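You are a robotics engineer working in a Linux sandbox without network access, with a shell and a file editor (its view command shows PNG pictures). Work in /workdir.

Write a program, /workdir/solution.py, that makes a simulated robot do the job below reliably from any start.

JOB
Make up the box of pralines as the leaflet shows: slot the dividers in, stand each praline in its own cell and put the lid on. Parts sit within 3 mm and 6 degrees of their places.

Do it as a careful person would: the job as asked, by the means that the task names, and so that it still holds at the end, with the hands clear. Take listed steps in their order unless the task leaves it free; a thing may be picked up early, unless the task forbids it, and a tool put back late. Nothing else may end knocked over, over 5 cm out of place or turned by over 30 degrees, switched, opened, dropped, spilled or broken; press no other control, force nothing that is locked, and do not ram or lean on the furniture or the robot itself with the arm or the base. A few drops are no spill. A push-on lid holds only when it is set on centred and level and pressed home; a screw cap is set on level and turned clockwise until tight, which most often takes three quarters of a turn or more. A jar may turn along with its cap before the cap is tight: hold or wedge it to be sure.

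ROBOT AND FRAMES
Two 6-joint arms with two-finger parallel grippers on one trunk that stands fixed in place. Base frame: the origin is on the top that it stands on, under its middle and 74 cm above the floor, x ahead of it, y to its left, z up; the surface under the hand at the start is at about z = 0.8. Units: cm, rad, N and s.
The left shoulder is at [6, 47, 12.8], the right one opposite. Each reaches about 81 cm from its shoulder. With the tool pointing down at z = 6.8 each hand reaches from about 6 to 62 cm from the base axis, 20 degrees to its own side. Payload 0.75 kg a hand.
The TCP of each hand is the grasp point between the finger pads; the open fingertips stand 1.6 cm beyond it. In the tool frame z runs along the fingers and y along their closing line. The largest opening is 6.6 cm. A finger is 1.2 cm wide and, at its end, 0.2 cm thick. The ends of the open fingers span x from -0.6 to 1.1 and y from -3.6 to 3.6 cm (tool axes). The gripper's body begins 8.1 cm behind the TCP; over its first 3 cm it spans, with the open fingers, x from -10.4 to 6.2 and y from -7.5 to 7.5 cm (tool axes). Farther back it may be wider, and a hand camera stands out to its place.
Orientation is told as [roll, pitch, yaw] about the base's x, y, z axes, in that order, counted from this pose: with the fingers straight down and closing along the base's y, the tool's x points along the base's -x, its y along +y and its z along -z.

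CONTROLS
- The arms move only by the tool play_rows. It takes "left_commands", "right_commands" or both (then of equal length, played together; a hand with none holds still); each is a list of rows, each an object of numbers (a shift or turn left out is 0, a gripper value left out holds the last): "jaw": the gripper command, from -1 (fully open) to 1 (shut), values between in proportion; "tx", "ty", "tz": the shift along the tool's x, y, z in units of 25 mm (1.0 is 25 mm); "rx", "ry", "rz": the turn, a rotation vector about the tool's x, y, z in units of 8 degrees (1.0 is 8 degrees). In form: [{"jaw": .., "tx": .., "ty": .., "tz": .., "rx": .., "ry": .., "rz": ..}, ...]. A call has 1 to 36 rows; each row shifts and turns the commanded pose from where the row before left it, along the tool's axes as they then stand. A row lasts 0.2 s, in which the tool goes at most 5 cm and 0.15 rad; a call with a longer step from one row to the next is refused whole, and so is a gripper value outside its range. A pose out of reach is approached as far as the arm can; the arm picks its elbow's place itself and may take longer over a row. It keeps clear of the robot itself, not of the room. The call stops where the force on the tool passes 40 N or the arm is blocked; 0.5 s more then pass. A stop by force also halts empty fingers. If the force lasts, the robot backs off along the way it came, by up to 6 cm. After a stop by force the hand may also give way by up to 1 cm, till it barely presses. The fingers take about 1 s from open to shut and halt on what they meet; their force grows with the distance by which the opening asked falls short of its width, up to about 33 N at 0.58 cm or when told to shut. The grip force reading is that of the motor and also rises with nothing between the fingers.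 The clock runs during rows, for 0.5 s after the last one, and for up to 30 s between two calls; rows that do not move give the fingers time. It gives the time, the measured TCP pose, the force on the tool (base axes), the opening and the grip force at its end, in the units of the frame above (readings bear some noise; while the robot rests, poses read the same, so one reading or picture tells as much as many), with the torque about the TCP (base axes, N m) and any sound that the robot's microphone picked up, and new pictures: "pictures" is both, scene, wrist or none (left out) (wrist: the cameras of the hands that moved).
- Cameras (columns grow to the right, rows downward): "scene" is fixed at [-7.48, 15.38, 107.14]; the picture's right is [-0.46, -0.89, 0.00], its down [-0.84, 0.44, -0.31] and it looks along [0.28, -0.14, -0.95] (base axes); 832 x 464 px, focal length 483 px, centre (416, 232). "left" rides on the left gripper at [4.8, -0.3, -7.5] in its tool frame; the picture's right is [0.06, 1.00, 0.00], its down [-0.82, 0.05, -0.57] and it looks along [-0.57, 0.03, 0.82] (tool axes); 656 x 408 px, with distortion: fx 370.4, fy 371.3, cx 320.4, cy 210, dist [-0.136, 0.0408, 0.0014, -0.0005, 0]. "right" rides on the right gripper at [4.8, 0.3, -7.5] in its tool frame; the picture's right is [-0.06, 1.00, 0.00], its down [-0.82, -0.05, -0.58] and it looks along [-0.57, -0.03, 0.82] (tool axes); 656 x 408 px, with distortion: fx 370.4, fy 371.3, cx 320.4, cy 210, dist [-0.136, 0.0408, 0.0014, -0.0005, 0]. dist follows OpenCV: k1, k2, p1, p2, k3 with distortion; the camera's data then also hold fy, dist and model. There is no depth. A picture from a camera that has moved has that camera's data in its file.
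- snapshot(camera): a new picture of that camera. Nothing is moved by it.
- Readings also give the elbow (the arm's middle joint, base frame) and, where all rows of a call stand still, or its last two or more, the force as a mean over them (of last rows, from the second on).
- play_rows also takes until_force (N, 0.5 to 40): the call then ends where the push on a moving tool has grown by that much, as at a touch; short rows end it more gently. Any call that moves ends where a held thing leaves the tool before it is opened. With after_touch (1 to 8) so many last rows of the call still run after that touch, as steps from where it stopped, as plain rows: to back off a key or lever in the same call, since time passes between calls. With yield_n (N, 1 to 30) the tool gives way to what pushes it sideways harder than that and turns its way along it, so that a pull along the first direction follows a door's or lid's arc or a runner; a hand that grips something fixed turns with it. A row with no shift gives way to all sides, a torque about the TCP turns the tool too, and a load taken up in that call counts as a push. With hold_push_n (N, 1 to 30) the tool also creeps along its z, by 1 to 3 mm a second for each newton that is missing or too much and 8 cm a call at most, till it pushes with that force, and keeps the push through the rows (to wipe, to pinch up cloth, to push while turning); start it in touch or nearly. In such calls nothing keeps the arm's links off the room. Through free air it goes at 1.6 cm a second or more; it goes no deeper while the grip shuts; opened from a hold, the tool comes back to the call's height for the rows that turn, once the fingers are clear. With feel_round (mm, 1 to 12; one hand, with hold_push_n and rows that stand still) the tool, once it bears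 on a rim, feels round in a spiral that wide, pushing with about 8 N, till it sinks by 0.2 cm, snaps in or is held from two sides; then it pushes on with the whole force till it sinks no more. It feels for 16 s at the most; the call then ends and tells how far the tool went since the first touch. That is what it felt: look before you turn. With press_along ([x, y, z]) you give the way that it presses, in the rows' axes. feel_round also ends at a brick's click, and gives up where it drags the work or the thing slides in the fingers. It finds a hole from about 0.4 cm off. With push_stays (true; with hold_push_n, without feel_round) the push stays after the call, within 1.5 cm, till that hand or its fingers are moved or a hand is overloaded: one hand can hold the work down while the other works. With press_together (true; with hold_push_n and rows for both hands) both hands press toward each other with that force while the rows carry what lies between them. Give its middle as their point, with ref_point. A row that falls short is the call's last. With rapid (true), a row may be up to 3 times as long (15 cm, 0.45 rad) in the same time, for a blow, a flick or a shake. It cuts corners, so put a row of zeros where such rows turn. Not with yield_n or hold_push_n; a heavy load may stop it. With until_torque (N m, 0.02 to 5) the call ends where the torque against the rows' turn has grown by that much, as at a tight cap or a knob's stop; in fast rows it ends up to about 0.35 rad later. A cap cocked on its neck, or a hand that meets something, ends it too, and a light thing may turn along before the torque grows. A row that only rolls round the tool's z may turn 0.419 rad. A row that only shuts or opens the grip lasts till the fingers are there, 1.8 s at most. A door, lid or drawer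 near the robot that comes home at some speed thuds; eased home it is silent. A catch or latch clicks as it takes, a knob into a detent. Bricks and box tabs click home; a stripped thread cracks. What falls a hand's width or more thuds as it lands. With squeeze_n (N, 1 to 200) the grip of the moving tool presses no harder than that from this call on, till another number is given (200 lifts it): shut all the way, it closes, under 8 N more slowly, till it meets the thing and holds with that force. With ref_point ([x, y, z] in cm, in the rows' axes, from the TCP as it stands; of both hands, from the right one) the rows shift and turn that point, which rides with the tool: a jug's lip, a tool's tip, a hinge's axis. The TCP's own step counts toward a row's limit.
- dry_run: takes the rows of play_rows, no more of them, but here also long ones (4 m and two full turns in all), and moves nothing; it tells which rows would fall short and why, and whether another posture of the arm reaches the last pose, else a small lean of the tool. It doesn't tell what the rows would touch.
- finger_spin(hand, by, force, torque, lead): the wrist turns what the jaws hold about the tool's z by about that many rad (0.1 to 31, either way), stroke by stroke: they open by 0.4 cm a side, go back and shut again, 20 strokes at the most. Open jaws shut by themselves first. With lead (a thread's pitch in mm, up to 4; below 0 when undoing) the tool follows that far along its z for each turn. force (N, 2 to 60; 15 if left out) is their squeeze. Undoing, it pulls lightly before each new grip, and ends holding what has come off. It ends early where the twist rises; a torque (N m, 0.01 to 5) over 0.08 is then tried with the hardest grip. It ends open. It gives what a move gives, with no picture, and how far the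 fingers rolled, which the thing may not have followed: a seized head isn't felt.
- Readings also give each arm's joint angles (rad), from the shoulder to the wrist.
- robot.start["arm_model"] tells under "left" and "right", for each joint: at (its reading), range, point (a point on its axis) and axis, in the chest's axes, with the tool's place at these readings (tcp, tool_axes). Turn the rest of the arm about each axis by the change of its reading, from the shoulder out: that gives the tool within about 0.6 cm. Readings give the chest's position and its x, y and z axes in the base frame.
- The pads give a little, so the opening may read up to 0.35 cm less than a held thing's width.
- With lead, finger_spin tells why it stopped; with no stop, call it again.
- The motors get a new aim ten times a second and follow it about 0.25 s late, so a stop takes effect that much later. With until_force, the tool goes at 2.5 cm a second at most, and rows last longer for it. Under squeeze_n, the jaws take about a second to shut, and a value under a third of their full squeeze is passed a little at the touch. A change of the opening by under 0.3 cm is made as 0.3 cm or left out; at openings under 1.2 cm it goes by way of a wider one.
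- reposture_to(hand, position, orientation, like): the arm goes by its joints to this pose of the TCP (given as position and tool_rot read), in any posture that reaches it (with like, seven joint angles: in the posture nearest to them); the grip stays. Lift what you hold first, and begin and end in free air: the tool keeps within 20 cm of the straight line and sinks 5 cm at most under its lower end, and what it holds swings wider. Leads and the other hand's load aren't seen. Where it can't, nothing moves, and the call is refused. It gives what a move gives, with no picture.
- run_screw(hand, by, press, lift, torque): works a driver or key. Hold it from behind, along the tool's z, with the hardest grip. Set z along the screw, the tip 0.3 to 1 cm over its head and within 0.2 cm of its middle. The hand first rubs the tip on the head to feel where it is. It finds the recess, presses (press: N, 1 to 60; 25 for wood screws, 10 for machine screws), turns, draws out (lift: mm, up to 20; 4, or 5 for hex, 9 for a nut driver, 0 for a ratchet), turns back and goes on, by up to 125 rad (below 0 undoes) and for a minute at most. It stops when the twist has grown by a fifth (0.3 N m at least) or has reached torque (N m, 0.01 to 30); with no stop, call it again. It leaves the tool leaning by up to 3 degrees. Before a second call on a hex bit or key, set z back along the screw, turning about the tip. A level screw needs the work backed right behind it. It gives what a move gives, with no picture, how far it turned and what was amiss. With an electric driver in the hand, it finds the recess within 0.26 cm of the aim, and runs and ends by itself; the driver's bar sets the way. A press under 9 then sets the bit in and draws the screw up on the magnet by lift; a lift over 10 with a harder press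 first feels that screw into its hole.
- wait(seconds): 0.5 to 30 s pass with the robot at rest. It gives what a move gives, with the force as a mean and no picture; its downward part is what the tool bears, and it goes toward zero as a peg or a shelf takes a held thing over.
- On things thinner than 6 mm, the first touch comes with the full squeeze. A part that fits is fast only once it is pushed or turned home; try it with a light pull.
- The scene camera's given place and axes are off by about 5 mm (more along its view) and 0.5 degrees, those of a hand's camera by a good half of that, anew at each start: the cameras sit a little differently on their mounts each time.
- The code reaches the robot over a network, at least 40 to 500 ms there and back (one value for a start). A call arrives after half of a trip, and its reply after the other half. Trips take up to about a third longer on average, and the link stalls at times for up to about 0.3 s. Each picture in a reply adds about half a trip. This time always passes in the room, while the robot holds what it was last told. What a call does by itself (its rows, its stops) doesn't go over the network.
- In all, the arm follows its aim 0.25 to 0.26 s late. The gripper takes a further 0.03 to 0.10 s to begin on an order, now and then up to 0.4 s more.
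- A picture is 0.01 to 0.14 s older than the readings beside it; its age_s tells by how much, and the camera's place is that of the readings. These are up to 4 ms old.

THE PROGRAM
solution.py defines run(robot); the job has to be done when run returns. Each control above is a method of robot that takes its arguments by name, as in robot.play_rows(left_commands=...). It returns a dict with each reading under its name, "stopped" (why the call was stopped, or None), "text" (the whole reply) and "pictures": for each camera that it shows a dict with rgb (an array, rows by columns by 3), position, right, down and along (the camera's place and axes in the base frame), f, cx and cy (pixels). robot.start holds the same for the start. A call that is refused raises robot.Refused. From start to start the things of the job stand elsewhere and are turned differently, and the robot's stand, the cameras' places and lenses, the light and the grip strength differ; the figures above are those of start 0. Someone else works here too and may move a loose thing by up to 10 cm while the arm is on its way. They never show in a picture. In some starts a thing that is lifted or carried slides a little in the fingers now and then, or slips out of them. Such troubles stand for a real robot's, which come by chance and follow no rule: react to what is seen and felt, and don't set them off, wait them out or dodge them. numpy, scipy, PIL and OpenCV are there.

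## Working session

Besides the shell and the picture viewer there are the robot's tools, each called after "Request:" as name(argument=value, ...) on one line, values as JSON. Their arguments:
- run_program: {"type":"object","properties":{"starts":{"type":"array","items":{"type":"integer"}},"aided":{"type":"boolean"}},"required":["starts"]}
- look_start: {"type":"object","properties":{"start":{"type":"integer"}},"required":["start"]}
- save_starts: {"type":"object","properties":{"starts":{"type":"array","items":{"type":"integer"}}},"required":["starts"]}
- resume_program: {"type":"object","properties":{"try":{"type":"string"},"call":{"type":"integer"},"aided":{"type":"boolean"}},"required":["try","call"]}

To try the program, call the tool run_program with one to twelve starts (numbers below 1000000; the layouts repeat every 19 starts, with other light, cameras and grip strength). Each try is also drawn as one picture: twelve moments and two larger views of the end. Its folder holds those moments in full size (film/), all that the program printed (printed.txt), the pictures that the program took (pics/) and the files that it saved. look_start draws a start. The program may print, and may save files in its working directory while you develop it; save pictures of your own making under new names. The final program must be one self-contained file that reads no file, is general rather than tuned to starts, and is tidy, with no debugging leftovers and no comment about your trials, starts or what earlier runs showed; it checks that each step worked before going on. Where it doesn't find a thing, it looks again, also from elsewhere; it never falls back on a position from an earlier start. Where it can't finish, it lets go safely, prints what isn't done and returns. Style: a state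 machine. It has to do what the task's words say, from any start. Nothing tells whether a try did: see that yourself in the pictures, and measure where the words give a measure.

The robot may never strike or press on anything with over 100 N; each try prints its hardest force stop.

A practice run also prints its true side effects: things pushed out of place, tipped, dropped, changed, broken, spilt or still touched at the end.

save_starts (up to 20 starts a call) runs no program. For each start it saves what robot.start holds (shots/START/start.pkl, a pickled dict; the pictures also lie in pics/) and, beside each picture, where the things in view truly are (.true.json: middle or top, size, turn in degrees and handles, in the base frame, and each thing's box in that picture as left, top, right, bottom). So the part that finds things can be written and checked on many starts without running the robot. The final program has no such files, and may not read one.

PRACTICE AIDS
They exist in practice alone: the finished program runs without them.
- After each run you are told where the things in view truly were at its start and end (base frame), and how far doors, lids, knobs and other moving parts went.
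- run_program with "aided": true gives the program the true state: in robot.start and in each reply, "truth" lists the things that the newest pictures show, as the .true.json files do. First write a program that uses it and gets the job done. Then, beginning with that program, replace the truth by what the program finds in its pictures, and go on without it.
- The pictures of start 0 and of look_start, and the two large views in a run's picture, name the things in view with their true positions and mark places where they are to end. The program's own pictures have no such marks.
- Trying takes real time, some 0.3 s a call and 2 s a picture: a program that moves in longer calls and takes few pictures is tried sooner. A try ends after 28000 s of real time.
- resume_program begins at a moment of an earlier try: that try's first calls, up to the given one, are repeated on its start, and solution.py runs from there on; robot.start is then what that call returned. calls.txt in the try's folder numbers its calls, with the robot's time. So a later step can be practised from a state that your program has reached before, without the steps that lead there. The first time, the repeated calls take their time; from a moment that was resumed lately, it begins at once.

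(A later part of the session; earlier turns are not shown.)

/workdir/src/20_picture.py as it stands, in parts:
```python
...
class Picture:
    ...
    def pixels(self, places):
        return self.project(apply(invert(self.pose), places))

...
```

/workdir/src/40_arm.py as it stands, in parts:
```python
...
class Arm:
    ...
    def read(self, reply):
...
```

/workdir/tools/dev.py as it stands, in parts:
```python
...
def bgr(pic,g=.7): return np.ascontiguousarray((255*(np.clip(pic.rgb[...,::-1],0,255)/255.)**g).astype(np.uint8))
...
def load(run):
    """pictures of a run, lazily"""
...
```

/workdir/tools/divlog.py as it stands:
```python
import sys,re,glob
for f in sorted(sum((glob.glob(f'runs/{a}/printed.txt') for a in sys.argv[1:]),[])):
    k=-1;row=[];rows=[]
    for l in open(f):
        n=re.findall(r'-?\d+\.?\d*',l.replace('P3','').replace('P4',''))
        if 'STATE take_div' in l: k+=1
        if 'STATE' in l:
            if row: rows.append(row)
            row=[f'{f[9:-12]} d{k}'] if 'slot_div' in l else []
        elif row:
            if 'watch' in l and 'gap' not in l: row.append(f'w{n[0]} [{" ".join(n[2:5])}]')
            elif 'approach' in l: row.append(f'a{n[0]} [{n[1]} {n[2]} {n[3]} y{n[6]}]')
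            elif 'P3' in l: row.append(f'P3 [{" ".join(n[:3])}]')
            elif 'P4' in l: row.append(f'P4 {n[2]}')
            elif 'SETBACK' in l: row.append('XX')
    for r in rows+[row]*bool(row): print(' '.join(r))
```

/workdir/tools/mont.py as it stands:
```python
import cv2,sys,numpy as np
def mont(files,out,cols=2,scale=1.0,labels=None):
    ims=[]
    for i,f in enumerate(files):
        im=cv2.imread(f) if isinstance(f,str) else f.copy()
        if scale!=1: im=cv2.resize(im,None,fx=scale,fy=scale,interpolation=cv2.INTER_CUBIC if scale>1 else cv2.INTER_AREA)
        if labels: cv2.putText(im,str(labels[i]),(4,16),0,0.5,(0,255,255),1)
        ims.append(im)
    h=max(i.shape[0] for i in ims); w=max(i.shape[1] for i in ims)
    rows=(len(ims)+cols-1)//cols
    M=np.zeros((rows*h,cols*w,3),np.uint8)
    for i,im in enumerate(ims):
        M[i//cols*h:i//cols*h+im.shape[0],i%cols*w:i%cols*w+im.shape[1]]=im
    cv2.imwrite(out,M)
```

```bash
cd /workdir; python3 tools/divlog.py '017_*'; cat > t21.py <<'E'
exec(open('tools/dev.py').read())
ims=[];lab=[]
for n in (30,37,56):
    st,log,get=load(f'017_start{n}');c=0
    for i,l in enumerate(log):
        t=l['extra'].get('thing')
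        if not t or 'lid' in t['name']: continue
        if not t['tilt']:
            if 'cherry' not in t['name'] or n!=30: continue
            c+=1
            if c>4: continue
        p=get(i,True);u=p.pixels(np.array(t['centre'])).round().astype(int)
        im=cv2.copyMakeBorder(bgr(p,.85),100,100,100,100,0)[u[1]+100-62:u[1]+100+62,u[0]+100-62:u[0]+100+62][::-1,::-1].copy()
        ims.append(im);lab.append(f"{n}/{i} {t['tilt']}")
mont(ims,'v/a.png',cols=7,labels=lab,scale=1.6)
E
python3 t21.py
```

```text
start30 d0 w1.0 [0.45 0.59 0.03] a2 [0.44 0.32 -0.39 y0.09] P3 [0.39 1.33 1.28] P4 -0.3 w1.0 [0.42 0.24 0.11]
start30 d1 w1.0 [0.66 -0.24 -0.11] a3 [-0.53 -0.2 0.34 y0.02] P3 [0.4 1.61 -2.19] P4 -0.78 w0.74 [-0. 0.52 -0.29]
start30 d2 w0.93 [0.74 -0.08 -0.07] a4 [0.42 0.7 0.16 y0.18] P3 [-3.73 3.66 7.45] P4 15.61 XX
start30 d2 w0.99 [0. 0.31 0.99] a2 [0.38 0.67 1.09 y0.1] P3 [0.31 1.1 -1.44] P4 -1.09 w0.89 [0.37 1.16 -0.23]
start30 d3 w0.86 [0.41 -0.3 -0.09] a1 [-0.03 0.14 0.53 y-0.18] P3 [-0.14 1.12 -0.2] P4 -0.65 w0.96 [0.36 0.55 0.07]
start30 d4 w0.61 [0.24 -0.04 0.24] a5 [0.86 -1.05 -1.11 y0.06] P3 [0.52 1.04 -0.42] P4 -0.68 w0.94 [-0. 0.84 0.05]
start37 d0 w1.0 [-0.36 0.12 0.28] a3 [-0.17 0.79 -0.33 y0.07] P3 [0.47 1. -0.28] P4 -0.6 w0.99 [0.55 0.42 0.02]
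start37 d1 w0.99 [0.15 -0.16 0.31] a3 [-0.39 -0.03 -0.34 y-0.09] P3 [0.55 1.74 1.04] P4 -0.99 w0.73 [-0.12 0.98 0.3]
start37 d2 w0.95 [-0.46 0.11 0.08] a1 [-0.13 -0.23 -0.47 y0.01] P3 [-0.81 1.81 0.73] P4 -0.86 w0.76 [-0. 0.68 0.02]
start37 d3 w0.79 [-1.34 0.01 -0.] a1 [-0.46 0.37 -0.12 y-0.09] P3 [1.03 1.62 -1.06] P4 -0.6 w0.58 [0.65 0.64 -0.07]
start37 d4 w0.7 [-0.94 -0.77 0.19] a1 [-0.46 0.47 -0.56 y-0.08] P3 [-0.64 2.11 0.47] P4 0.33 w0.6 [-0.02 0.04 -0.23]
start56 d0 w1.0 [-0.28 0.85 0.13] a2 [-0.69 0.02 -1.11 y-0.18] P3 [2.54 0.99 7.69] P4 16.1 XX
start56 d0 w0.99 [0.24 1.7 1.31] a2 [0.41 -0.14 1.69 y-0.07] P3 [-0.1 1.87 0.71] P4 -0.28 w1.0 [0.08 0.46 -0.11]
start56 d1 w0.99 [-0.05 1.11 0.08] a3 [0.17 0.68 0.35 y0.27] P3 [0.58 2.47 -2.58] P4 -0.63 w0.92 [-0.54 0.86 -0.09]
start56 d2 w0.98 [-0.8 -0.4 0.33] a2 [0.19 -0.19 1.82 y0.27] P3 [-0.09 2. 0.74] P4 -0.69 w0.96 [0.41 0.53 0.27]
start56 d3 w0.8 [-1.33 -1.1 0.2] a4 [-0.13 0.19 0.11 y-0.09] P3 [-0.11 1.23 -1.29] P4 -0.58 w0.91 [0.23 0.6 0.16]
start56 d4 w0.7 [-2.18 -0.97 0.39] a1 [-0.11 0.64 1.3 y-0.08] P3 [-0.79 1.22 1.57] P4 0.02 w0.95 [-0.31 -0.03 0.22]
```

View /workdir/v/a.png

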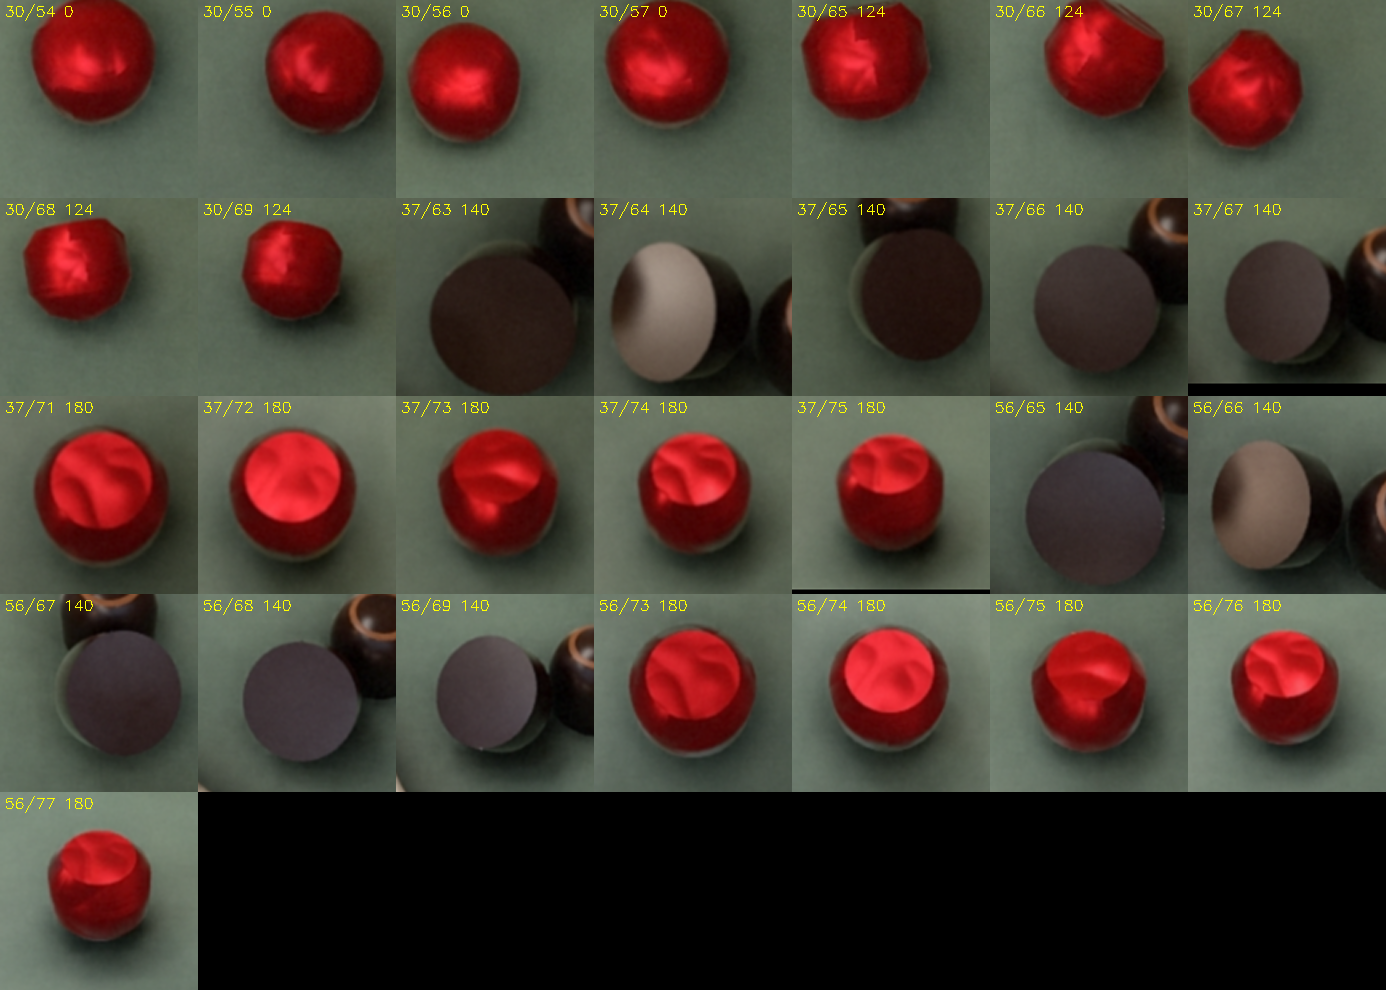

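```bash
cd /workdir && ls && ls src tools runs && wc -l src/*.py
```

```text
build.py
exp1.py
exp2.py
exp3.py
exp4.py
exp5.py
pics
runs
shots
solution.py
src
start0
t1.py
t10.py
t11.py
t12.py
t13.py
t14.py
t15.py
t16.py
t17.py
t18.py
t19.py
t2.py
t20.py
t21.py
t3.py
t4.py
t5.py
t6.py
t7.py
t8.py
t9.py
tools
v
runs:
002_start1
003_start0
004_start0
005_start20
005_start21
005_start24
005_start26
005_start27
005_start28
005_start31
005_start35
006_start2
007_start2
008_start2
009_start2
010_start2
011_start2
012_start2
013_start2
013_start5
014_start2
014_start5
015_start2
015_start42
015_start5
015_start6
016_start20
016_start22
016_start25
016_start26
016_start30
016_start36
016_start37
017_start30
017_start37
017_start56

src:
10_geometry.py
15_debug.py
20_picture.py
30_shapes.py
40_arm.py
50_calibration.py
60_room.py
90_job.py

tools:
crop.py
dev.py
divlog.py
kin.py
lib0.py
mont.py
plot.py
vis.py
   97 src/10_geometry.py
   26 src/15_debug.py
  186 src/20_picture.py
  215 src/30_shapes.py
  215 src/40_arm.py
   45 src/50_calibration.py
   20 src/60_room.py
  200 src/90_job.py
 1004 total
```

```bash
cd /workdir && cat src/00*.py src/10_geometry.py src/15_debug.py src/20_picture.py 2>/dev/null
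```

```text
"""Make up a box of pralines: slot the dividers in, fill the cells and put the lid on.

Lengths are in cm and angles in rad. A pose is a 4 x 4 matrix in the base frame.
"""
from dataclasses import dataclass
from itertools import product

import cv2
import numpy as np
from scipy.ndimage import map_coordinates
from scipy.optimize import least_squares
from scipy.spatial.transform import Rotation


class Setback(Exception):
    """A step did not work; the state machine decides whether to try it again."""


# ---------------------------------------------------------------- geometry

UP = np.array([0.0, 0.0, 1.0])
POINTING_DOWN = np.diag([-1.0, 1.0, -1.0, 1.0])


def shift(x=0.0, y=0.0, z=0.0):
    pose = np.eye(4)
    pose[:3, 3] = x, y, z
    return pose


def turn(x=0.0, y=0.0, z=0.0):
    """The pose that turns by a rotation vector."""
    pose = np.eye(4)
    pose[:3, :3] = cv2.Rodrigues(np.array([x, y, z], float))[0]
    return pose


def to_pose(vector):
    return shift(*vector[:3]) @ turn(*vector[3:])


def to_vector(pose):
    return np.r_[pose[:3, 3], Rotation.from_matrix(pose[:3, :3]).as_rotvec()]


def invert(pose):
    inverse = np.eye(4)
    inverse[:3, :3] = pose[:3, :3].T
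    inverse[:3, 3] = -pose[:3, 3] @ pose[:3, :3]
    return inverse


def apply(pose, points):
    return np.asarray(points, float) @ pose[:3, :3].T + pose[:3, 3]


def difference(goal, pose):
    """The shift and turn, in base axes, that lead from pose to goal."""
    return np.r_[goal[:3, 3] - pose[:3, 3], Rotation.from_matrix(goal[:3, :3] @ pose[:3, :3].T).as_rotvec()]


def nudge(pose, change):
    """The pose shifted, and turned about its own origin, in base axes."""
    moved = turn(*change[3:]) @ pose
    moved[:3, 3] = pose[:3, 3] + change[:3]
    return moved


def on_table(x, y, yaw):
    return shift(x, y) @ turn(z=yaw)


def tool_at(place, yaw=0.0, lean=0.0):
    """A tool pose that points down; a lean swings its fingers the way that its camera looks."""
    return shift(*place) @ turn(z=yaw) @ turn(y=-lean) @ POINTING_DOWN


def bearing(vector):
    return np.arctan2(vector[1], vector[0])


def wrap(angle, period=2 * np.pi):
    return (angle + period / 2) % period - period / 2


def unit(vectors):
    return vectors / (np.linalg.norm(vectors, axis=-1, keepdims=True) + 1e-12)


def lattice(*spans):
    """All points of a grid about the origin, from a half width and a step for each axis."""
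    return np.array(list(product(*(step * np.arange(-round(half / step), round(half / step) + 1) for half, step in spans))))


def distance(a, b):
    """The distance between two places as seen from above."""
    return float(np.hypot(a[0] - b[0], a[1] - b[1]))
import pickle, time
np.set_printoptions(suppress=True, linewidth=200, precision=2)
LOG = []
LAGS = []
STATE = dict(tag="", truth=None, extra={})
def note(*a):
    print(*[round(x, 2) if isinstance(x, float) else x for x in a], flush=True)
def record(picture):
    a = picture.arm
    picture.index = len(LOG)
    LOG.append(dict(tag=STATE["tag"], cam=a.name if a else "scene", data={k: v for k, v in picture.data.items() if k != "rgb"},
                    sum=int(picture.data["rgb"].sum()), joints=picture.joints, opening=picture.opening, truth=STATE["truth"],
                    errors=a.joint_errors.copy() if a else None, mount=a.mount.copy() if a else None, extra=dict(STATE["extra"])))
class Spy:
    def __init__(s, robot):
        s.robot = robot; s.start = robot.start; s.Refused = robot.Refused; s.calls = 0; s.clock = 0
    def __getattr__(s, name):
        def call(**k):
            r = getattr(s.robot, name)(**k); s.calls += 1
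            if r.get("truth"): STATE["truth"] = r["truth"]
            s.clock = r.get("clock", s.clock)
            return r
        return call
    def save(s):
        pickle.dump(({k: v for k, v in s.start.items() if k != "pictures"}, LOG), open("log.pkl", "wb")); pickle.dump(LAGS, open("lags.pkl", "wb"))
def mm(v): return np.asarray(v) * np.repeat([10, 57.3], 3)
# ---------------------------------------------------------------- pictures

FINGER_OUTLINE = np.array([(-0.38, 0, 1.55), (-0.38, 0.03, 1.2), (-2.9, 0.74, -5.8), (-2.9, 6.5, -5.8),
                           (1.75, 6.5, -3.6), (1.75, 2.4, -3.5), (0.85, 0.35, 1.3), (0.8, 0, 1.6)])
FINGER_EDGES = np.array([[(-0.380, 0.030, 1.2), (-1.899, 0.456, -3.0)],
                         [(1.485, 1.813, -2.16), (0.807, 0.343, 1.2)],
                         [(0.28, -0.006, 1.558), (-0.28, -0.004, 1.533)]])


def sample(channel, pixels):
    where = [pixels[..., 1].ravel(), pixels[..., 0].ravel()]
    return map_coordinates(channel, where, order=1, mode="nearest").reshape(pixels.shape[:-1])


class Picture:
    """A picture with its lens and, for a hand camera, the state of its arm."""

    def __init__(self, data, arm=None):
        self.rgb = cv2.GaussianBlur(data["rgb"].astype(np.float32), (0, 0), 0.7)
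        self.size = np.array(self.rgb.shape[1::-1])
        self.focal = np.array([data["f"], data.get("fy", data["f"])])
        self.centre = np.array([data["cx"], data["cy"]]) - 0.5
        self.distortion = np.array(data.get("dist", np.zeros(5)), float)
        self.given_pose = shift(*data["position"])
        self.given_pose[:3, :3] = Rotation.from_matrix(np.c_[data["right"], data["down"], data["along"]]).as_matrix()
        self.arm = arm
        self.data = data  #D
        self.joints = arm.joints.copy() if arm else None
        self.opening = arm.opening if arm else None
        self.clear = self.clear_view()

    @property
    def pose(self):
        """Where the camera stood, by the newest calibration."""
        if self.arm is None:
            return self.given_pose
        return self.arm.chain.pose(self.joints + self.arm.joint_errors) @ self.arm.mount

    def project(self, points):
        """Pixels of points given in the camera's frame."""
        x, y = np.moveaxis(np.clip(points[..., :2] / np.maximum(points[..., 2:], 0.1), -1.4, 1.4), -1, 0)
        k1, k2, p1, p2, k3 = self.distortion
        r = x * x + y * y
        gain = 1 + r * (k1 + r * (k2 + r * k3))
        bent = [x * gain + 2 * p1 * x * y + p2 * (r + 2 * x * x), y * gain + p1 * (r + 2 * y * y) + 2 * p2 * x * y]
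        return np.stack(bent, -1) * self.focal + self.centre

    def rays(self, pixels):
        """Rays through pixels, in the camera's frame."""
        pixels = np.asarray(pixels, float)
        rays = np.concatenate([(pixels - self.centre) / self.focal, np.ones(pixels.shape[:-1] + (1,))], -1)
        for _ in range(6):
            rays[..., :2] += (pixels - self.project(rays)) / self.focal
        return rays

    def pixels(self, places):
        return self.project(apply(invert(self.pose), places))

    def places(self, pixels, height):
        """Where the rays through pixels meet a level plane."""
        pose = self.pose
        rays = self.rays(pixels) @ pose[:3, :3].T
        return pose[:3, 3] + rays * ((height - pose[2, 3]) / np.minimum(rays[..., 2:], -0.05))

    def edge_normals(self, points, directions):
        pixels = self.project(points)
        along = unit(self.project(points + 0.01 * directions) - pixels)
        return pixels, np.c_[-along[:, 1], along[:, 0]]

    def clear_view(self):
        """A mask that is 1 wherever neither the fingers nor the picture's border are near."""
        mask = np.zeros(self.rgb.shape[:2], np.uint8)
        mask[2:-2, 2:-2] = 1
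        if self.arm:
            outline = np.linspace(FINGER_OUTLINE, np.roll(FINGER_OUTLINE, -1, 0), 10, axis=1).reshape(-1, 3)
            for side in (1, -1):
                finger = (outline + [0, self.opening / 2, 0]) * [1, side, 1]
                cv2.fillPoly(mask, [self.project(apply(invert(self.arm.mount), finger)).round().astype(np.int32)], 0)
        return cv2.erode(mask, np.ones((7, 7), np.uint8)).astype(np.float32)


def seek_edges(channel, pixels, normals, reach):
    """Find the nearest strong rise of a channel along each normal; give its pixel and a weight."""
    steps = np.arange(-reach - 1, reach + 1.01, 0.5)
    profile = sample(channel, pixels[:, None] + steps[None, :, None] * normals[:, None])
    rise, steps = profile[:, 2:] - profile[:, :-2], steps[1:-1]
    peaks = np.zeros(rise.shape, bool)
    peaks[:, 1:-1] = (rise[:, 1:-1] >= rise[:, 2:]) & (rise[:, 1:-1] > rise[:, :-2])
    merit = peaks * np.sqrt(np.maximum(rise, 0)) * np.exp(-0.5 * (steps / reach) ** 2)
    best, rows = np.clip(merit.argmax(1), 1, len(steps) - 2), np.arange(len(pixels))
    before, peak, after = (rise[rows, best + k] for k in (-1, 0, 1))
    offset = steps[best] + 0.5 * np.clip(0.5 * (before - after) / np.minimum(before - 2 * peak + after, -1e-6), -1, 1)
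    weights = np.where((merit.max(1) > 0) & (peak > 3), np.minimum(peak / 12, 1), 0)
    return pixels + offset[:, None] * normals, weights


@dataclass
class Fit:
    """A thing's pose in the camera's frame, and how well its edges agree with the picture."""
    pose: np.ndarray
    information: np.ndarray
    agreeing: int
    share: float


def match_edges(picture, channel, edges, pose, slides, turns):
    """The pose, among slides and turns in the thing's own frame, at which its edges best match the picture."""
    points, directions = edges
    if len(points) < 6:
        return pose
    soft = cv2.GaussianBlur(channel, (0, 0), 1.2)
    slopes = np.dstack([cv2.Sobel(soft, cv2.CV_32F, 1, 0), cv2.Sobel(soft, cv2.CV_32F, 0, 1)])
    slopes *= (picture.clear / (np.linalg.norm(slopes, axis=2) + 25))[..., None]
    slides, trials = slides @ pose[:3, :3].T, []
    for trial in (pose @ turned for turned in turns):
        seen = apply(trial, points)
        normals = picture.edge_normals(seen, directions @ trial[:3, :3].T)[1]
        pixels = np.clip(picture.project((seen + slides[:, None]).astype(np.float32)).round().astype(int), 0, picture.size - 1)
        match = (slopes[pixels[..., 1], pixels[..., 0]] * normals).sum((1, 2))
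        trials.append((match.max(), shift(*slides[match.argmax()]) @ trial))
    return max(trials, key=lambda trial: trial[0])[1]


def fit_edges(picture, channel, edges_at, pose, leeway, reaches):
    """Move a pose, within its leeway along and about its own axes, until the edges lie on the picture's.

    edges_at(pose) gives points on the edges and directions that have the brighter side on their right.
    """
    start, prior = pose, np.diag(np.asarray(leeway, float) ** -2)
    for count, reach in enumerate(np.repeat(reaches, 2)):
        if count % 4 == 0:
            points, directions = edges_at(pose)
            if len(points) < 6:
                return Fit(start, prior, 0, 0.0)
        pixels, normals = picture.edge_normals(apply(pose, points), directions @ pose[:3, :3].T)
        found, strength = seek_edges(channel, pixels, normals, reach)
        for _ in range(3):
            seen = apply(pose, points)
            pixels = picture.project(seen)
            slope = 1e4 * ((picture.project(seen + 1e-4 * pose[:3, :3].T[:, None]) - pixels) * normals).sum(2).T
            jacobian = np.c_[slope, np.cross(points, slope)]
            misses = ((found - pixels) * normals).sum(1)
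            weights = strength / (1 + (misses / (0.2 * reach)) ** 2)
            information = jacobian.T @ (jacobian * weights[:, None]) + prior
            pull = jacobian.T @ (weights * misses) - prior @ to_vector(invert(start) @ pose)
            pose = pose @ to_pose(np.linalg.solve(information, pull))
    agree = (strength > 0) & (np.abs(misses) < 1)
    return Fit(pose, information, int(agree.sum()), float(agree.mean()))


def fit_mount(pictures, mount):
    """Find where the camera truly sits on the hand from the outlines of the fingers."""
    points = np.concatenate([np.linspace(*edge, count) for edge, count in zip(FINGER_EDGES, (24, 18, 6))])
    directions = np.repeat(FINGER_EDGES[:, 1] - FINGER_EDGES[:, 0], (24, 18, 6), 0)
    directions = np.r_[directions, directions * [-1, 1, -1]]
    outlines = [np.concatenate([(points + [0, p.opening / 2, 0]) * [1, side, 1] for side in (1, -1)]) for p in pictures]
    greys = [p.rgb.mean(2) for p in pictures]
    shifts = np.array(list(product(np.arange(-0.9, 0.91, 0.1), repeat=3)))
    contrast = np.zeros(len(shifts))
    for picture, outline, grey in list(zip(pictures, outlines, greys))[:2]:
        soft = np.log(cv2.GaussianBlur(grey, (0, 0), 2) + 10)
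        normals = picture.edge_normals(apply(invert(mount), outline), directions @ mount[:3, :3])[1]
        pixels = picture.project(apply(invert(mount), outline - shifts[:, None]))
        contrast += (sample(soft, pixels + 3 * normals) - sample(soft, pixels - 3 * normals)).mean(1)
    change = np.r_[shifts[contrast.argmax()], 0, 0, 0]
    for reach in (10, 6, 4, 3, 2):
        view, targets = invert(nudge(mount, change)), []
        for picture, outline, grey in zip(pictures, outlines, greys):
            pixels, normals = picture.edge_normals(apply(view, outline), directions @ view[:3, :3].T)
            found, weights = seek_edges(grey, pixels, normals, reach)
            targets.append((found, normals * (weights * ((pixels > 3) & (pixels < picture.size - 4)).all(1))[:, None]))

        def misses(change):
            view = invert(nudge(mount, change))
            rows = [((found - picture.project(apply(view, outline))) * normals).sum(1)
                    for picture, outline, (found, normals) in zip(pictures, outlines, targets)]
            return np.concatenate(rows + [change / np.repeat([0.6, 0.005], 3)])

        change = least_squares(misses, change, loss="cauchy", f_scale=0.2 * reach, x_scale="jac",
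                               jac=lambda c: numeric_jacobian(misses, c), max_nfev=8).x
    return nudge(mount, change)


def numeric_jacobian(function, values, step=1e-4):
    base = function(values)
    return np.stack([(function(values + step * e) - base) / step for e in np.eye(len(values))], 1)
```

```bash
cd /workdir && cat src/30_shapes.py src/50_calibration.py src/60_room.py
```

```text
# ---------------------------------------------------------------- box, rack and dividers

PITCH = 4.0
FLOOR, RIM = 1.2, 2.98
DIVIDER_HEIGHT = 1.8
RACK_FLOOR = 0.8


@dataclass(eq=False)
class Divider:
    """A divider: the pose of the middle of its lower edge in the rack and in the box, y along it."""
    long: bool
    in_rack: np.ndarray
    in_box: np.ndarray

    @property
    def half_length(self):
        return 8.2 if self.long else 6.2

    @property
    def show_height(self):
        """How high over the floor of the box its ends show best to the watching hand."""
        return 3.3 if self.long else 9.0


DIVIDERS = [Divider(True, shift(-5.6, 0, RACK_FLOOR), shift(2, 0, FLOOR)),
            Divider(True, shift(-2.8, 0, RACK_FLOOR), shift(-2, 0, FLOOR))]
DIVIDERS += [Divider(False, shift(2.8 * k, 0, RACK_FLOOR), shift(0, PITCH * (k - 1), FLOOR) @ turn(z=np.pi / 2))
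             for k in range(3)]


class Shape:
    """A thing built of convex prisms, each with a tone from 0 (dark) to 1 (bright); nan is unknown."""
    backdrop = np.nan
    mix = (1.0, 0.0, -0.9)  # the blend of red, green and blue in which the tones show

    def __init__(self):
        self.planes, self.tones, self.edges = [], [], []

    def plate(self, pose, outline, thickness, tone, top=None, tracked=True):
        """Add a plate with an outline in the y and z of a pose, between two values of its x."""
        near, far = (apply(pose, [(x, y, z) for y, z in outline]) for x in thickness)
        following = np.roll(near, -1, 0)
        faces = np.array([near[:3], far[:3], *zip(near, following, far)])
        normals = unit(np.cross(faces[:, 1] - faces[:, 0], faces[:, 2] - faces[:, 0]))
        normals *= np.sign((normals * (faces[:, 0] - (near + far).mean(0) / 2)).sum(1))[:, None]
        planes, tones = np.tile([0, 0, 1, 1e6], (8, 1)), np.full(8, float(tone))
        planes[:len(faces)] = np.c_[normals, (normals * faces[:, 0]).sum(1)]
        if top is not None:
            tones[planes[:, 2] > 0.9] = top
        self.planes.append(planes)
        self.tones.append(tones)
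        if tracked:
            self.edges += [*zip(near, following), *zip(far, np.roll(far, -1, 0)), *zip(near, far)]

    def block(self, pose, xs, ys, zs, tone, **options):
        self.plate(pose, [(ys[0], zs[0]), (ys[1], zs[0]), (ys[1], zs[1]), (ys[0], zs[1])], xs, tone, **options)

    def comb(self, pose, teeth, half_length, height, thickness, tone, **options):
        """Add a row of plates parted by slots with flared mouths."""
        slot = np.array([(0.157, 0), (0.157, height - 0.41), (0.27, height)])
        end = np.array([(half_length, 0), (half_length, height)])
        for k in range(teeth):
            left = slot + [(k - teeth / 2) * PITCH, 0] if k else end * [-1, 1]
            right = slot * [-1, 1] + [(k + 1 - teeth / 2) * PITCH, 0] if k < teeth - 1 else end
            self.plate(pose, np.r_[left[::-1], right], thickness, tone, **options)

    def divider(self, divider, pose, tone):
        faces, length = (-0.105, 0.105), divider.half_length
        if divider.long:
            self.comb(pose, 4, length, DIVIDER_HEIGHT, faces, tone, top=1.0)
            self.block(pose, faces, (-5, 5), (0, DIVIDER_HEIGHT / 2), tone, tracked=False)
        else:
            self.comb(pose @ shift(z=DIVIDER_HEIGHT) @ turn(y=np.pi), 3, length, DIVIDER_HEIGHT, faces, tone, top=1.0)
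            self.block(pose, faces, (-3, 3), (DIVIDER_HEIGHT / 2, DIVIDER_HEIGHT), tone, top=1.0, tracked=False)

    def hand(self, tool):
        """Add a shut hand, which only hides things."""
        self.plate(tool, [(-3.4, -5), (3.4, -5), (0.4, 1.7), (-0.4, 1.7)], (-0.9, 1.2), np.nan, tracked=False)

    def trace(self, origin, rays):
        """The depth and the tone of what each ray meets first."""
        planes = np.array(self.planes, np.float32)
        rates = (rays.astype(np.float32) @ planes[..., :3].reshape(-1, 3).T).reshape(len(rays), len(planes), 8)
        rates[np.abs(rates) < 1e-9] = 1e-9
        depths = (planes[..., 3] - planes[..., :3] @ origin.astype(np.float32)) / rates
        entries = np.where(rates < 0, depths, -1e9)
        entry = entries.max(2)
        entry[(entry > np.where(rates > 0, depths, 1e9).min(2)) | (entry < 0)] = np.inf
        rows, first = np.arange(len(rays)), entry.argmin(1)
        tones = np.array(self.tones)[first, entries[rows, first].argmax(1)]
        return entry[rows, first], np.where(np.isfinite(entry[rows, first]), tones, self.backdrop)

    def visible_edges(self, picture, pose, spacing=0.35):
        """Points on the edges that show with a clear step in tone, the brighter side on their right."""
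        points, directions = [], []
        for a, b in self.edges:
            count = max(1, int(np.linalg.norm(b - a) / spacing))
            points.append(a + (b - a) * (np.arange(count)[:, None] + 0.5) / count)
            directions.append(np.tile(b - a, (count, 1)))
        points, directions = np.concatenate(points), unit(np.concatenate(directions))
        seen, camera = apply(pose, points), invert(pose)
        pixels, normals = picture.edge_normals(seen, directions @ pose[:3, :3].T)
        keep = np.flatnonzero((seen[:, 2] > 1) & (sample(picture.clear, pixels) > 0.5))

        def beside(offset):
            return self.trace(camera[:3, 3], picture.rays(pixels[keep] + offset * normals[keep]) @ camera[:3, :3].T)

        (left_depth, left), (right_depth, right) = beside(-0.15), beside(0.15)
        shows = (np.abs(np.minimum(left_depth, right_depth) - seen[keep, 2]) < 0.12) & (np.abs(right - left) > 0.27)
        keep, left, right = keep[shows], left[shows], right[shows]
        wide = (np.abs(beside(-1.8)[1] - left) < 0.27) & (np.abs(beside(1.8)[1] - right) < 0.27)
        return points[keep[wide]], directions[keep[wide]] * np.sign(right - left)[wide, None]

    def channel(self, picture):
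        return picture.rgb @ np.float32(self.mix)

    def fit(self, picture, pose, leeway=(3.0, 0.15), reaches=(8, 6, 4, 3, 2, 2)):
        return fit_edges(picture, self.channel(picture), lambda at: self.visible_edges(picture, at),
                         pose, np.repeat(leeway, 3), reaches)

    def search(self, picture, pose, span):
        """The best fit within span of a pose; on a poor one, the search goes on at other heights."""
        step, fits = 2.5 * pose[2, 3] / picture.focal[0], []
        turns = [turn(z=yaw) for yaw, in lattice((0.016 * span, 0.016 * span))]
        for rise in np.array([0, 0.3, -0.3, 0.6, -0.6, 0.9, -0.9]) * span:
            start = shift(*(rise * unit(-pose[:3, 3]))) @ pose
            start = match_edges(picture, self.channel(picture), self.visible_edges(picture, start, 0.6), start,
                                lattice((span, step), (span, step), (0, 1)), turns)
            fits.append(self.fit(picture, start))
            if fits[-1].share > 0.87:
                break
        return max(fits, key=lambda fit: fit.share * (fit.agreeing > 40))


class BoxShape(Shape):
    """The blue box with its slotted gold lining, its long side along y."""
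    backdrop = 0.4

    def __init__(self, dividers=(), filled=()):
        super().__init__()
        height = RIM - FLOOR
        for quarter in range(4):
            pose = turn(z=quarter * np.pi / 2) @ shift(z=FLOOR)
            inner, half, teeth = (7.96, 5.96, 3) if quarter % 2 else (5.96, 7.96, 4)
            self.comb(pose, teeth, half, height, (inner, inner + 0.32), 1.0)
            self.block(pose, (inner + 0.32, inner + 0.55), (-half - 0.55, half + 0.55), (0, height - 0.1), 0.0, tracked=False)
            self.block(pose, (inner + 1.14, inner + 2.3), (-0.7 * half, 0.7 * half), (-0.4, -0.05), np.nan, tracked=False)
        self.block(np.eye(4), (-7.05, 7.05), (-9.04, 9.04), (0.8, FLOOR), 0.0)
        self.block(np.eye(4), (-8.6, 8.6), (-10.6, 10.6), (0, 0.8), 0.7, tracked=False)
        for divider in dividers:
            self.divider(divider, divider.in_box, 0.8)
        for x, y in filled:
            self.block(shift(x, y, FLOOR), (-1.45, 1.45), (-1.45, 1.45), (0, 2.3), np.nan, tracked=False)


class RackShape(Shape):
    """The wooden rack with the dividers that stand in it."""
    backdrop = 0.0
    mix = (0.3, 1.0, -0.8)

    def __init__(self, dividers):
        super().__init__()
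        for divider in dividers:
            self.divider(divider, divider.in_rack, 0.55)
        self.block(np.eye(4), (-6.9, 6.9), (-4.5, 4.5), (0, RACK_FLOOR), 0.3, tracked=False)
        for side in (-1, 1):
            self.block(shift(y=4 * side), (-6.9, 6.9), (-0.5, 0.5), (RACK_FLOOR, 1.5), 0.4, tracked=False)


def fit_divider(picture, box, placed, divider, pose, tool, spans):
    """Fit a held divider in its own plane; the box is given in the camera's frame and all else in the box's."""
    def edges_at(seen):
        there, scene = invert(box) @ seen, BoxShape(placed)
        scene.edges = []
        scene.divider(divider, there, 0.8)
        scene.hand(tool)
        points, directions = scene.visible_edges(picture, box, 0.12)
        return apply(invert(there), points), directions @ there[:3, :3]

    gold, seen = BoxShape().channel(picture), box @ pose
    leeway, reaches = (0.02, 0.3, 1, 0.2, 0.005, 0.002), (4, 3, 2, 2)
    fit = fit_edges(picture, gold, edges_at, seen, leeway, reaches)
    for span in spans:
        if fit.share < 0.88:
            start = match_edges(picture, gold, edges_at(seen), seen, lattice((0, 1), (span, 0.1), (span, 0.1)),
                                [turn(x=pitch) for pitch, in lattice((0.2 * span, 0.02))])
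            fit = max(fit, fit_edges(picture, gold, edges_at, start, leeway, reaches), key=lambda fit: fit.share)
    fit.pose = invert(box) @ fit.pose
    return fit


def blobs_on_table(picture, mask, height, areas):
    """Middle, yaw of the short side and area of each patch of a mask whose size on the table fits."""
    mask = cv2.morphologyEx((mask * picture.clear).astype(np.uint8), cv2.MORPH_OPEN, np.ones((3, 3), np.uint8))
    mask = cv2.morphologyEx(mask, cv2.MORPH_CLOSE, np.ones((7, 7), np.uint8))
    found = []
    for contour in cv2.findContours(mask, cv2.RETR_EXTERNAL, cv2.CHAIN_APPROX_SIMPLE)[0]:
        if cv2.contourArea(contour) > 400:
            outline = picture.places(contour[:, 0], height)[:, :2].astype(np.float32)
            middle, sides, angle = cv2.minAreaRect(outline)
            area = cv2.contourArea(outline)
            if areas[0] < area < areas[1] and max(sides) < 26:
                found.append((*middle, wrap(np.radians(angle) + (sides[0] > sides[1]) * np.pi / 2, np.pi), area))
    return found


def blue_patches(picture):
    red, green, blue = np.moveaxis(picture.rgb, 2, 0)
    return blobs_on_table(picture, (blue > 1.25 * red + 4) & (blue > 1.08 * green + 2), FLOOR, (60, 340))


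def wooden_patches(picture):
    red, green, blue = np.moveaxis(picture.rgb, 2, 0)
    return blobs_on_table(picture, (red > 1.12 * green) & (red > 1.7 * blue + 5) & (green > blue), 1.5, (70, 260))
# ---------------------------------------------------------------- calibration

class Calibration:
    """Joint errors of the arms and places of the fixed things, from sightings by the hand cameras."""

    def __init__(self, arms):
        self.arms = arms
        self.places = {}
        self.sightings = []

    def pose_of(self, name):
        return on_table(*self.places[name])

    def add(self, name, picture, fit):
        chain, joints, thing = picture.arm.chain, picture.joints + picture.arm.joint_errors, self.pose_of(name)
        slides, turns = chain.jacobian(joints).reshape(2, 3, 6)
        slides = slides + np.cross(turns.T, thing[:3, 3] - chain.pose(joints)[:3, 3]).T
        play = 0.0015 * np.r_[thing[:3, :3].T @ slides, thing[:3, :3].T @ turns]
        spread = np.linalg.inv(fit.information) + play @ play.T + np.diag(np.repeat([0.03, 0.001], 3) ** 2)
        self.sightings.append((name, picture.arm, picture.joints, fit.pose, np.linalg.inv(np.linalg.cholesky(spread))))
        self.solve()

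    def solve(self):
        names = list(self.places)
        reaches = [arm.chain.jacobian(arm.chain.home)[:3] for arm in self.arms]

        def unpack(values):
            return dict(zip(self.arms, values[:12].reshape(2, 6))), dict(zip(names, values[12:].reshape(-1, 3)))

        def misses(values):
            errors, places = unpack(values)
            rows = [values[:12] / 0.045, (values[12:] - start[12:]) / 100]
            rows += [reach @ errors[arm] / 0.7 for arm, reach in zip(self.arms, reaches)]
            for name, arm, joints, seen, weight in self.sightings:
                camera = arm.chain.pose(joints + errors[arm]) @ arm.mount
                rows.append(weight @ to_vector(invert(camera @ seen) @ on_table(*places[name])))
            return np.concatenate(rows)

        start = np.concatenate([arm.joint_errors for arm in self.arms] + [self.places[name] for name in names])
        result = least_squares(misses, start, jac=lambda v: numeric_jacobian(misses, v), x_scale="jac",
                               loss="soft_l1", f_scale=2.5, max_nfev=20, ftol=1e-4)
        errors, self.places = unpack(result.x)
        self.residual = result.fun[18 + 3 * len(names):].reshape(-1, 6)  #D
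        for arm in self.arms:
            arm.joint_errors = errors[arm]
# ---------------------------------------------------------------- keeping clear

HAND_BODY = np.array([*product(np.linspace(-10.4, 6.2, 6), np.linspace(-7.5, 7.5, 5), (-8.1, -11.1)),
                      *product((-5, 0, 5), (-5, 0, 5), (-15, -19, -23)),
                      *product((-2.9, 1.8), (-6.5, 0, 6.5), (-5.5,)), (6.5, 0, -6.0)])
HAND = np.r_[HAND_BODY, [(0, y, z) for y in (-2, 2) for z in (-2.5, 1.5)]]
LEAFLET_LEAN = np.radians(33)


def gap_between_hands(one, other):
    return np.linalg.norm(apply(one, HAND)[:, None] - apply(other, HAND), axis=2).min()


def is_clear(tool, leaflet, margin=1.5):
    """Whether a hand keeps clear of the table, of the robot's post and of the leaflet on its stand."""
    body = apply(tool, HAND_BODY)
    x, y, z = apply(invert(leaflet), body).T
    before_leaflet = (z * np.sin(LEAFLET_LEAN) - x * np.cos(LEAFLET_LEAN) > margin) | (np.abs(y) > 22 + margin)
    by_post = (np.hypot(body[:, 0], body[:, 1]) < 3.5 + margin) & (body[:, 2] < 20)
    return before_leaflet.all() and not by_post.any() and body[:, 2].min() > 2.5 + margin
```

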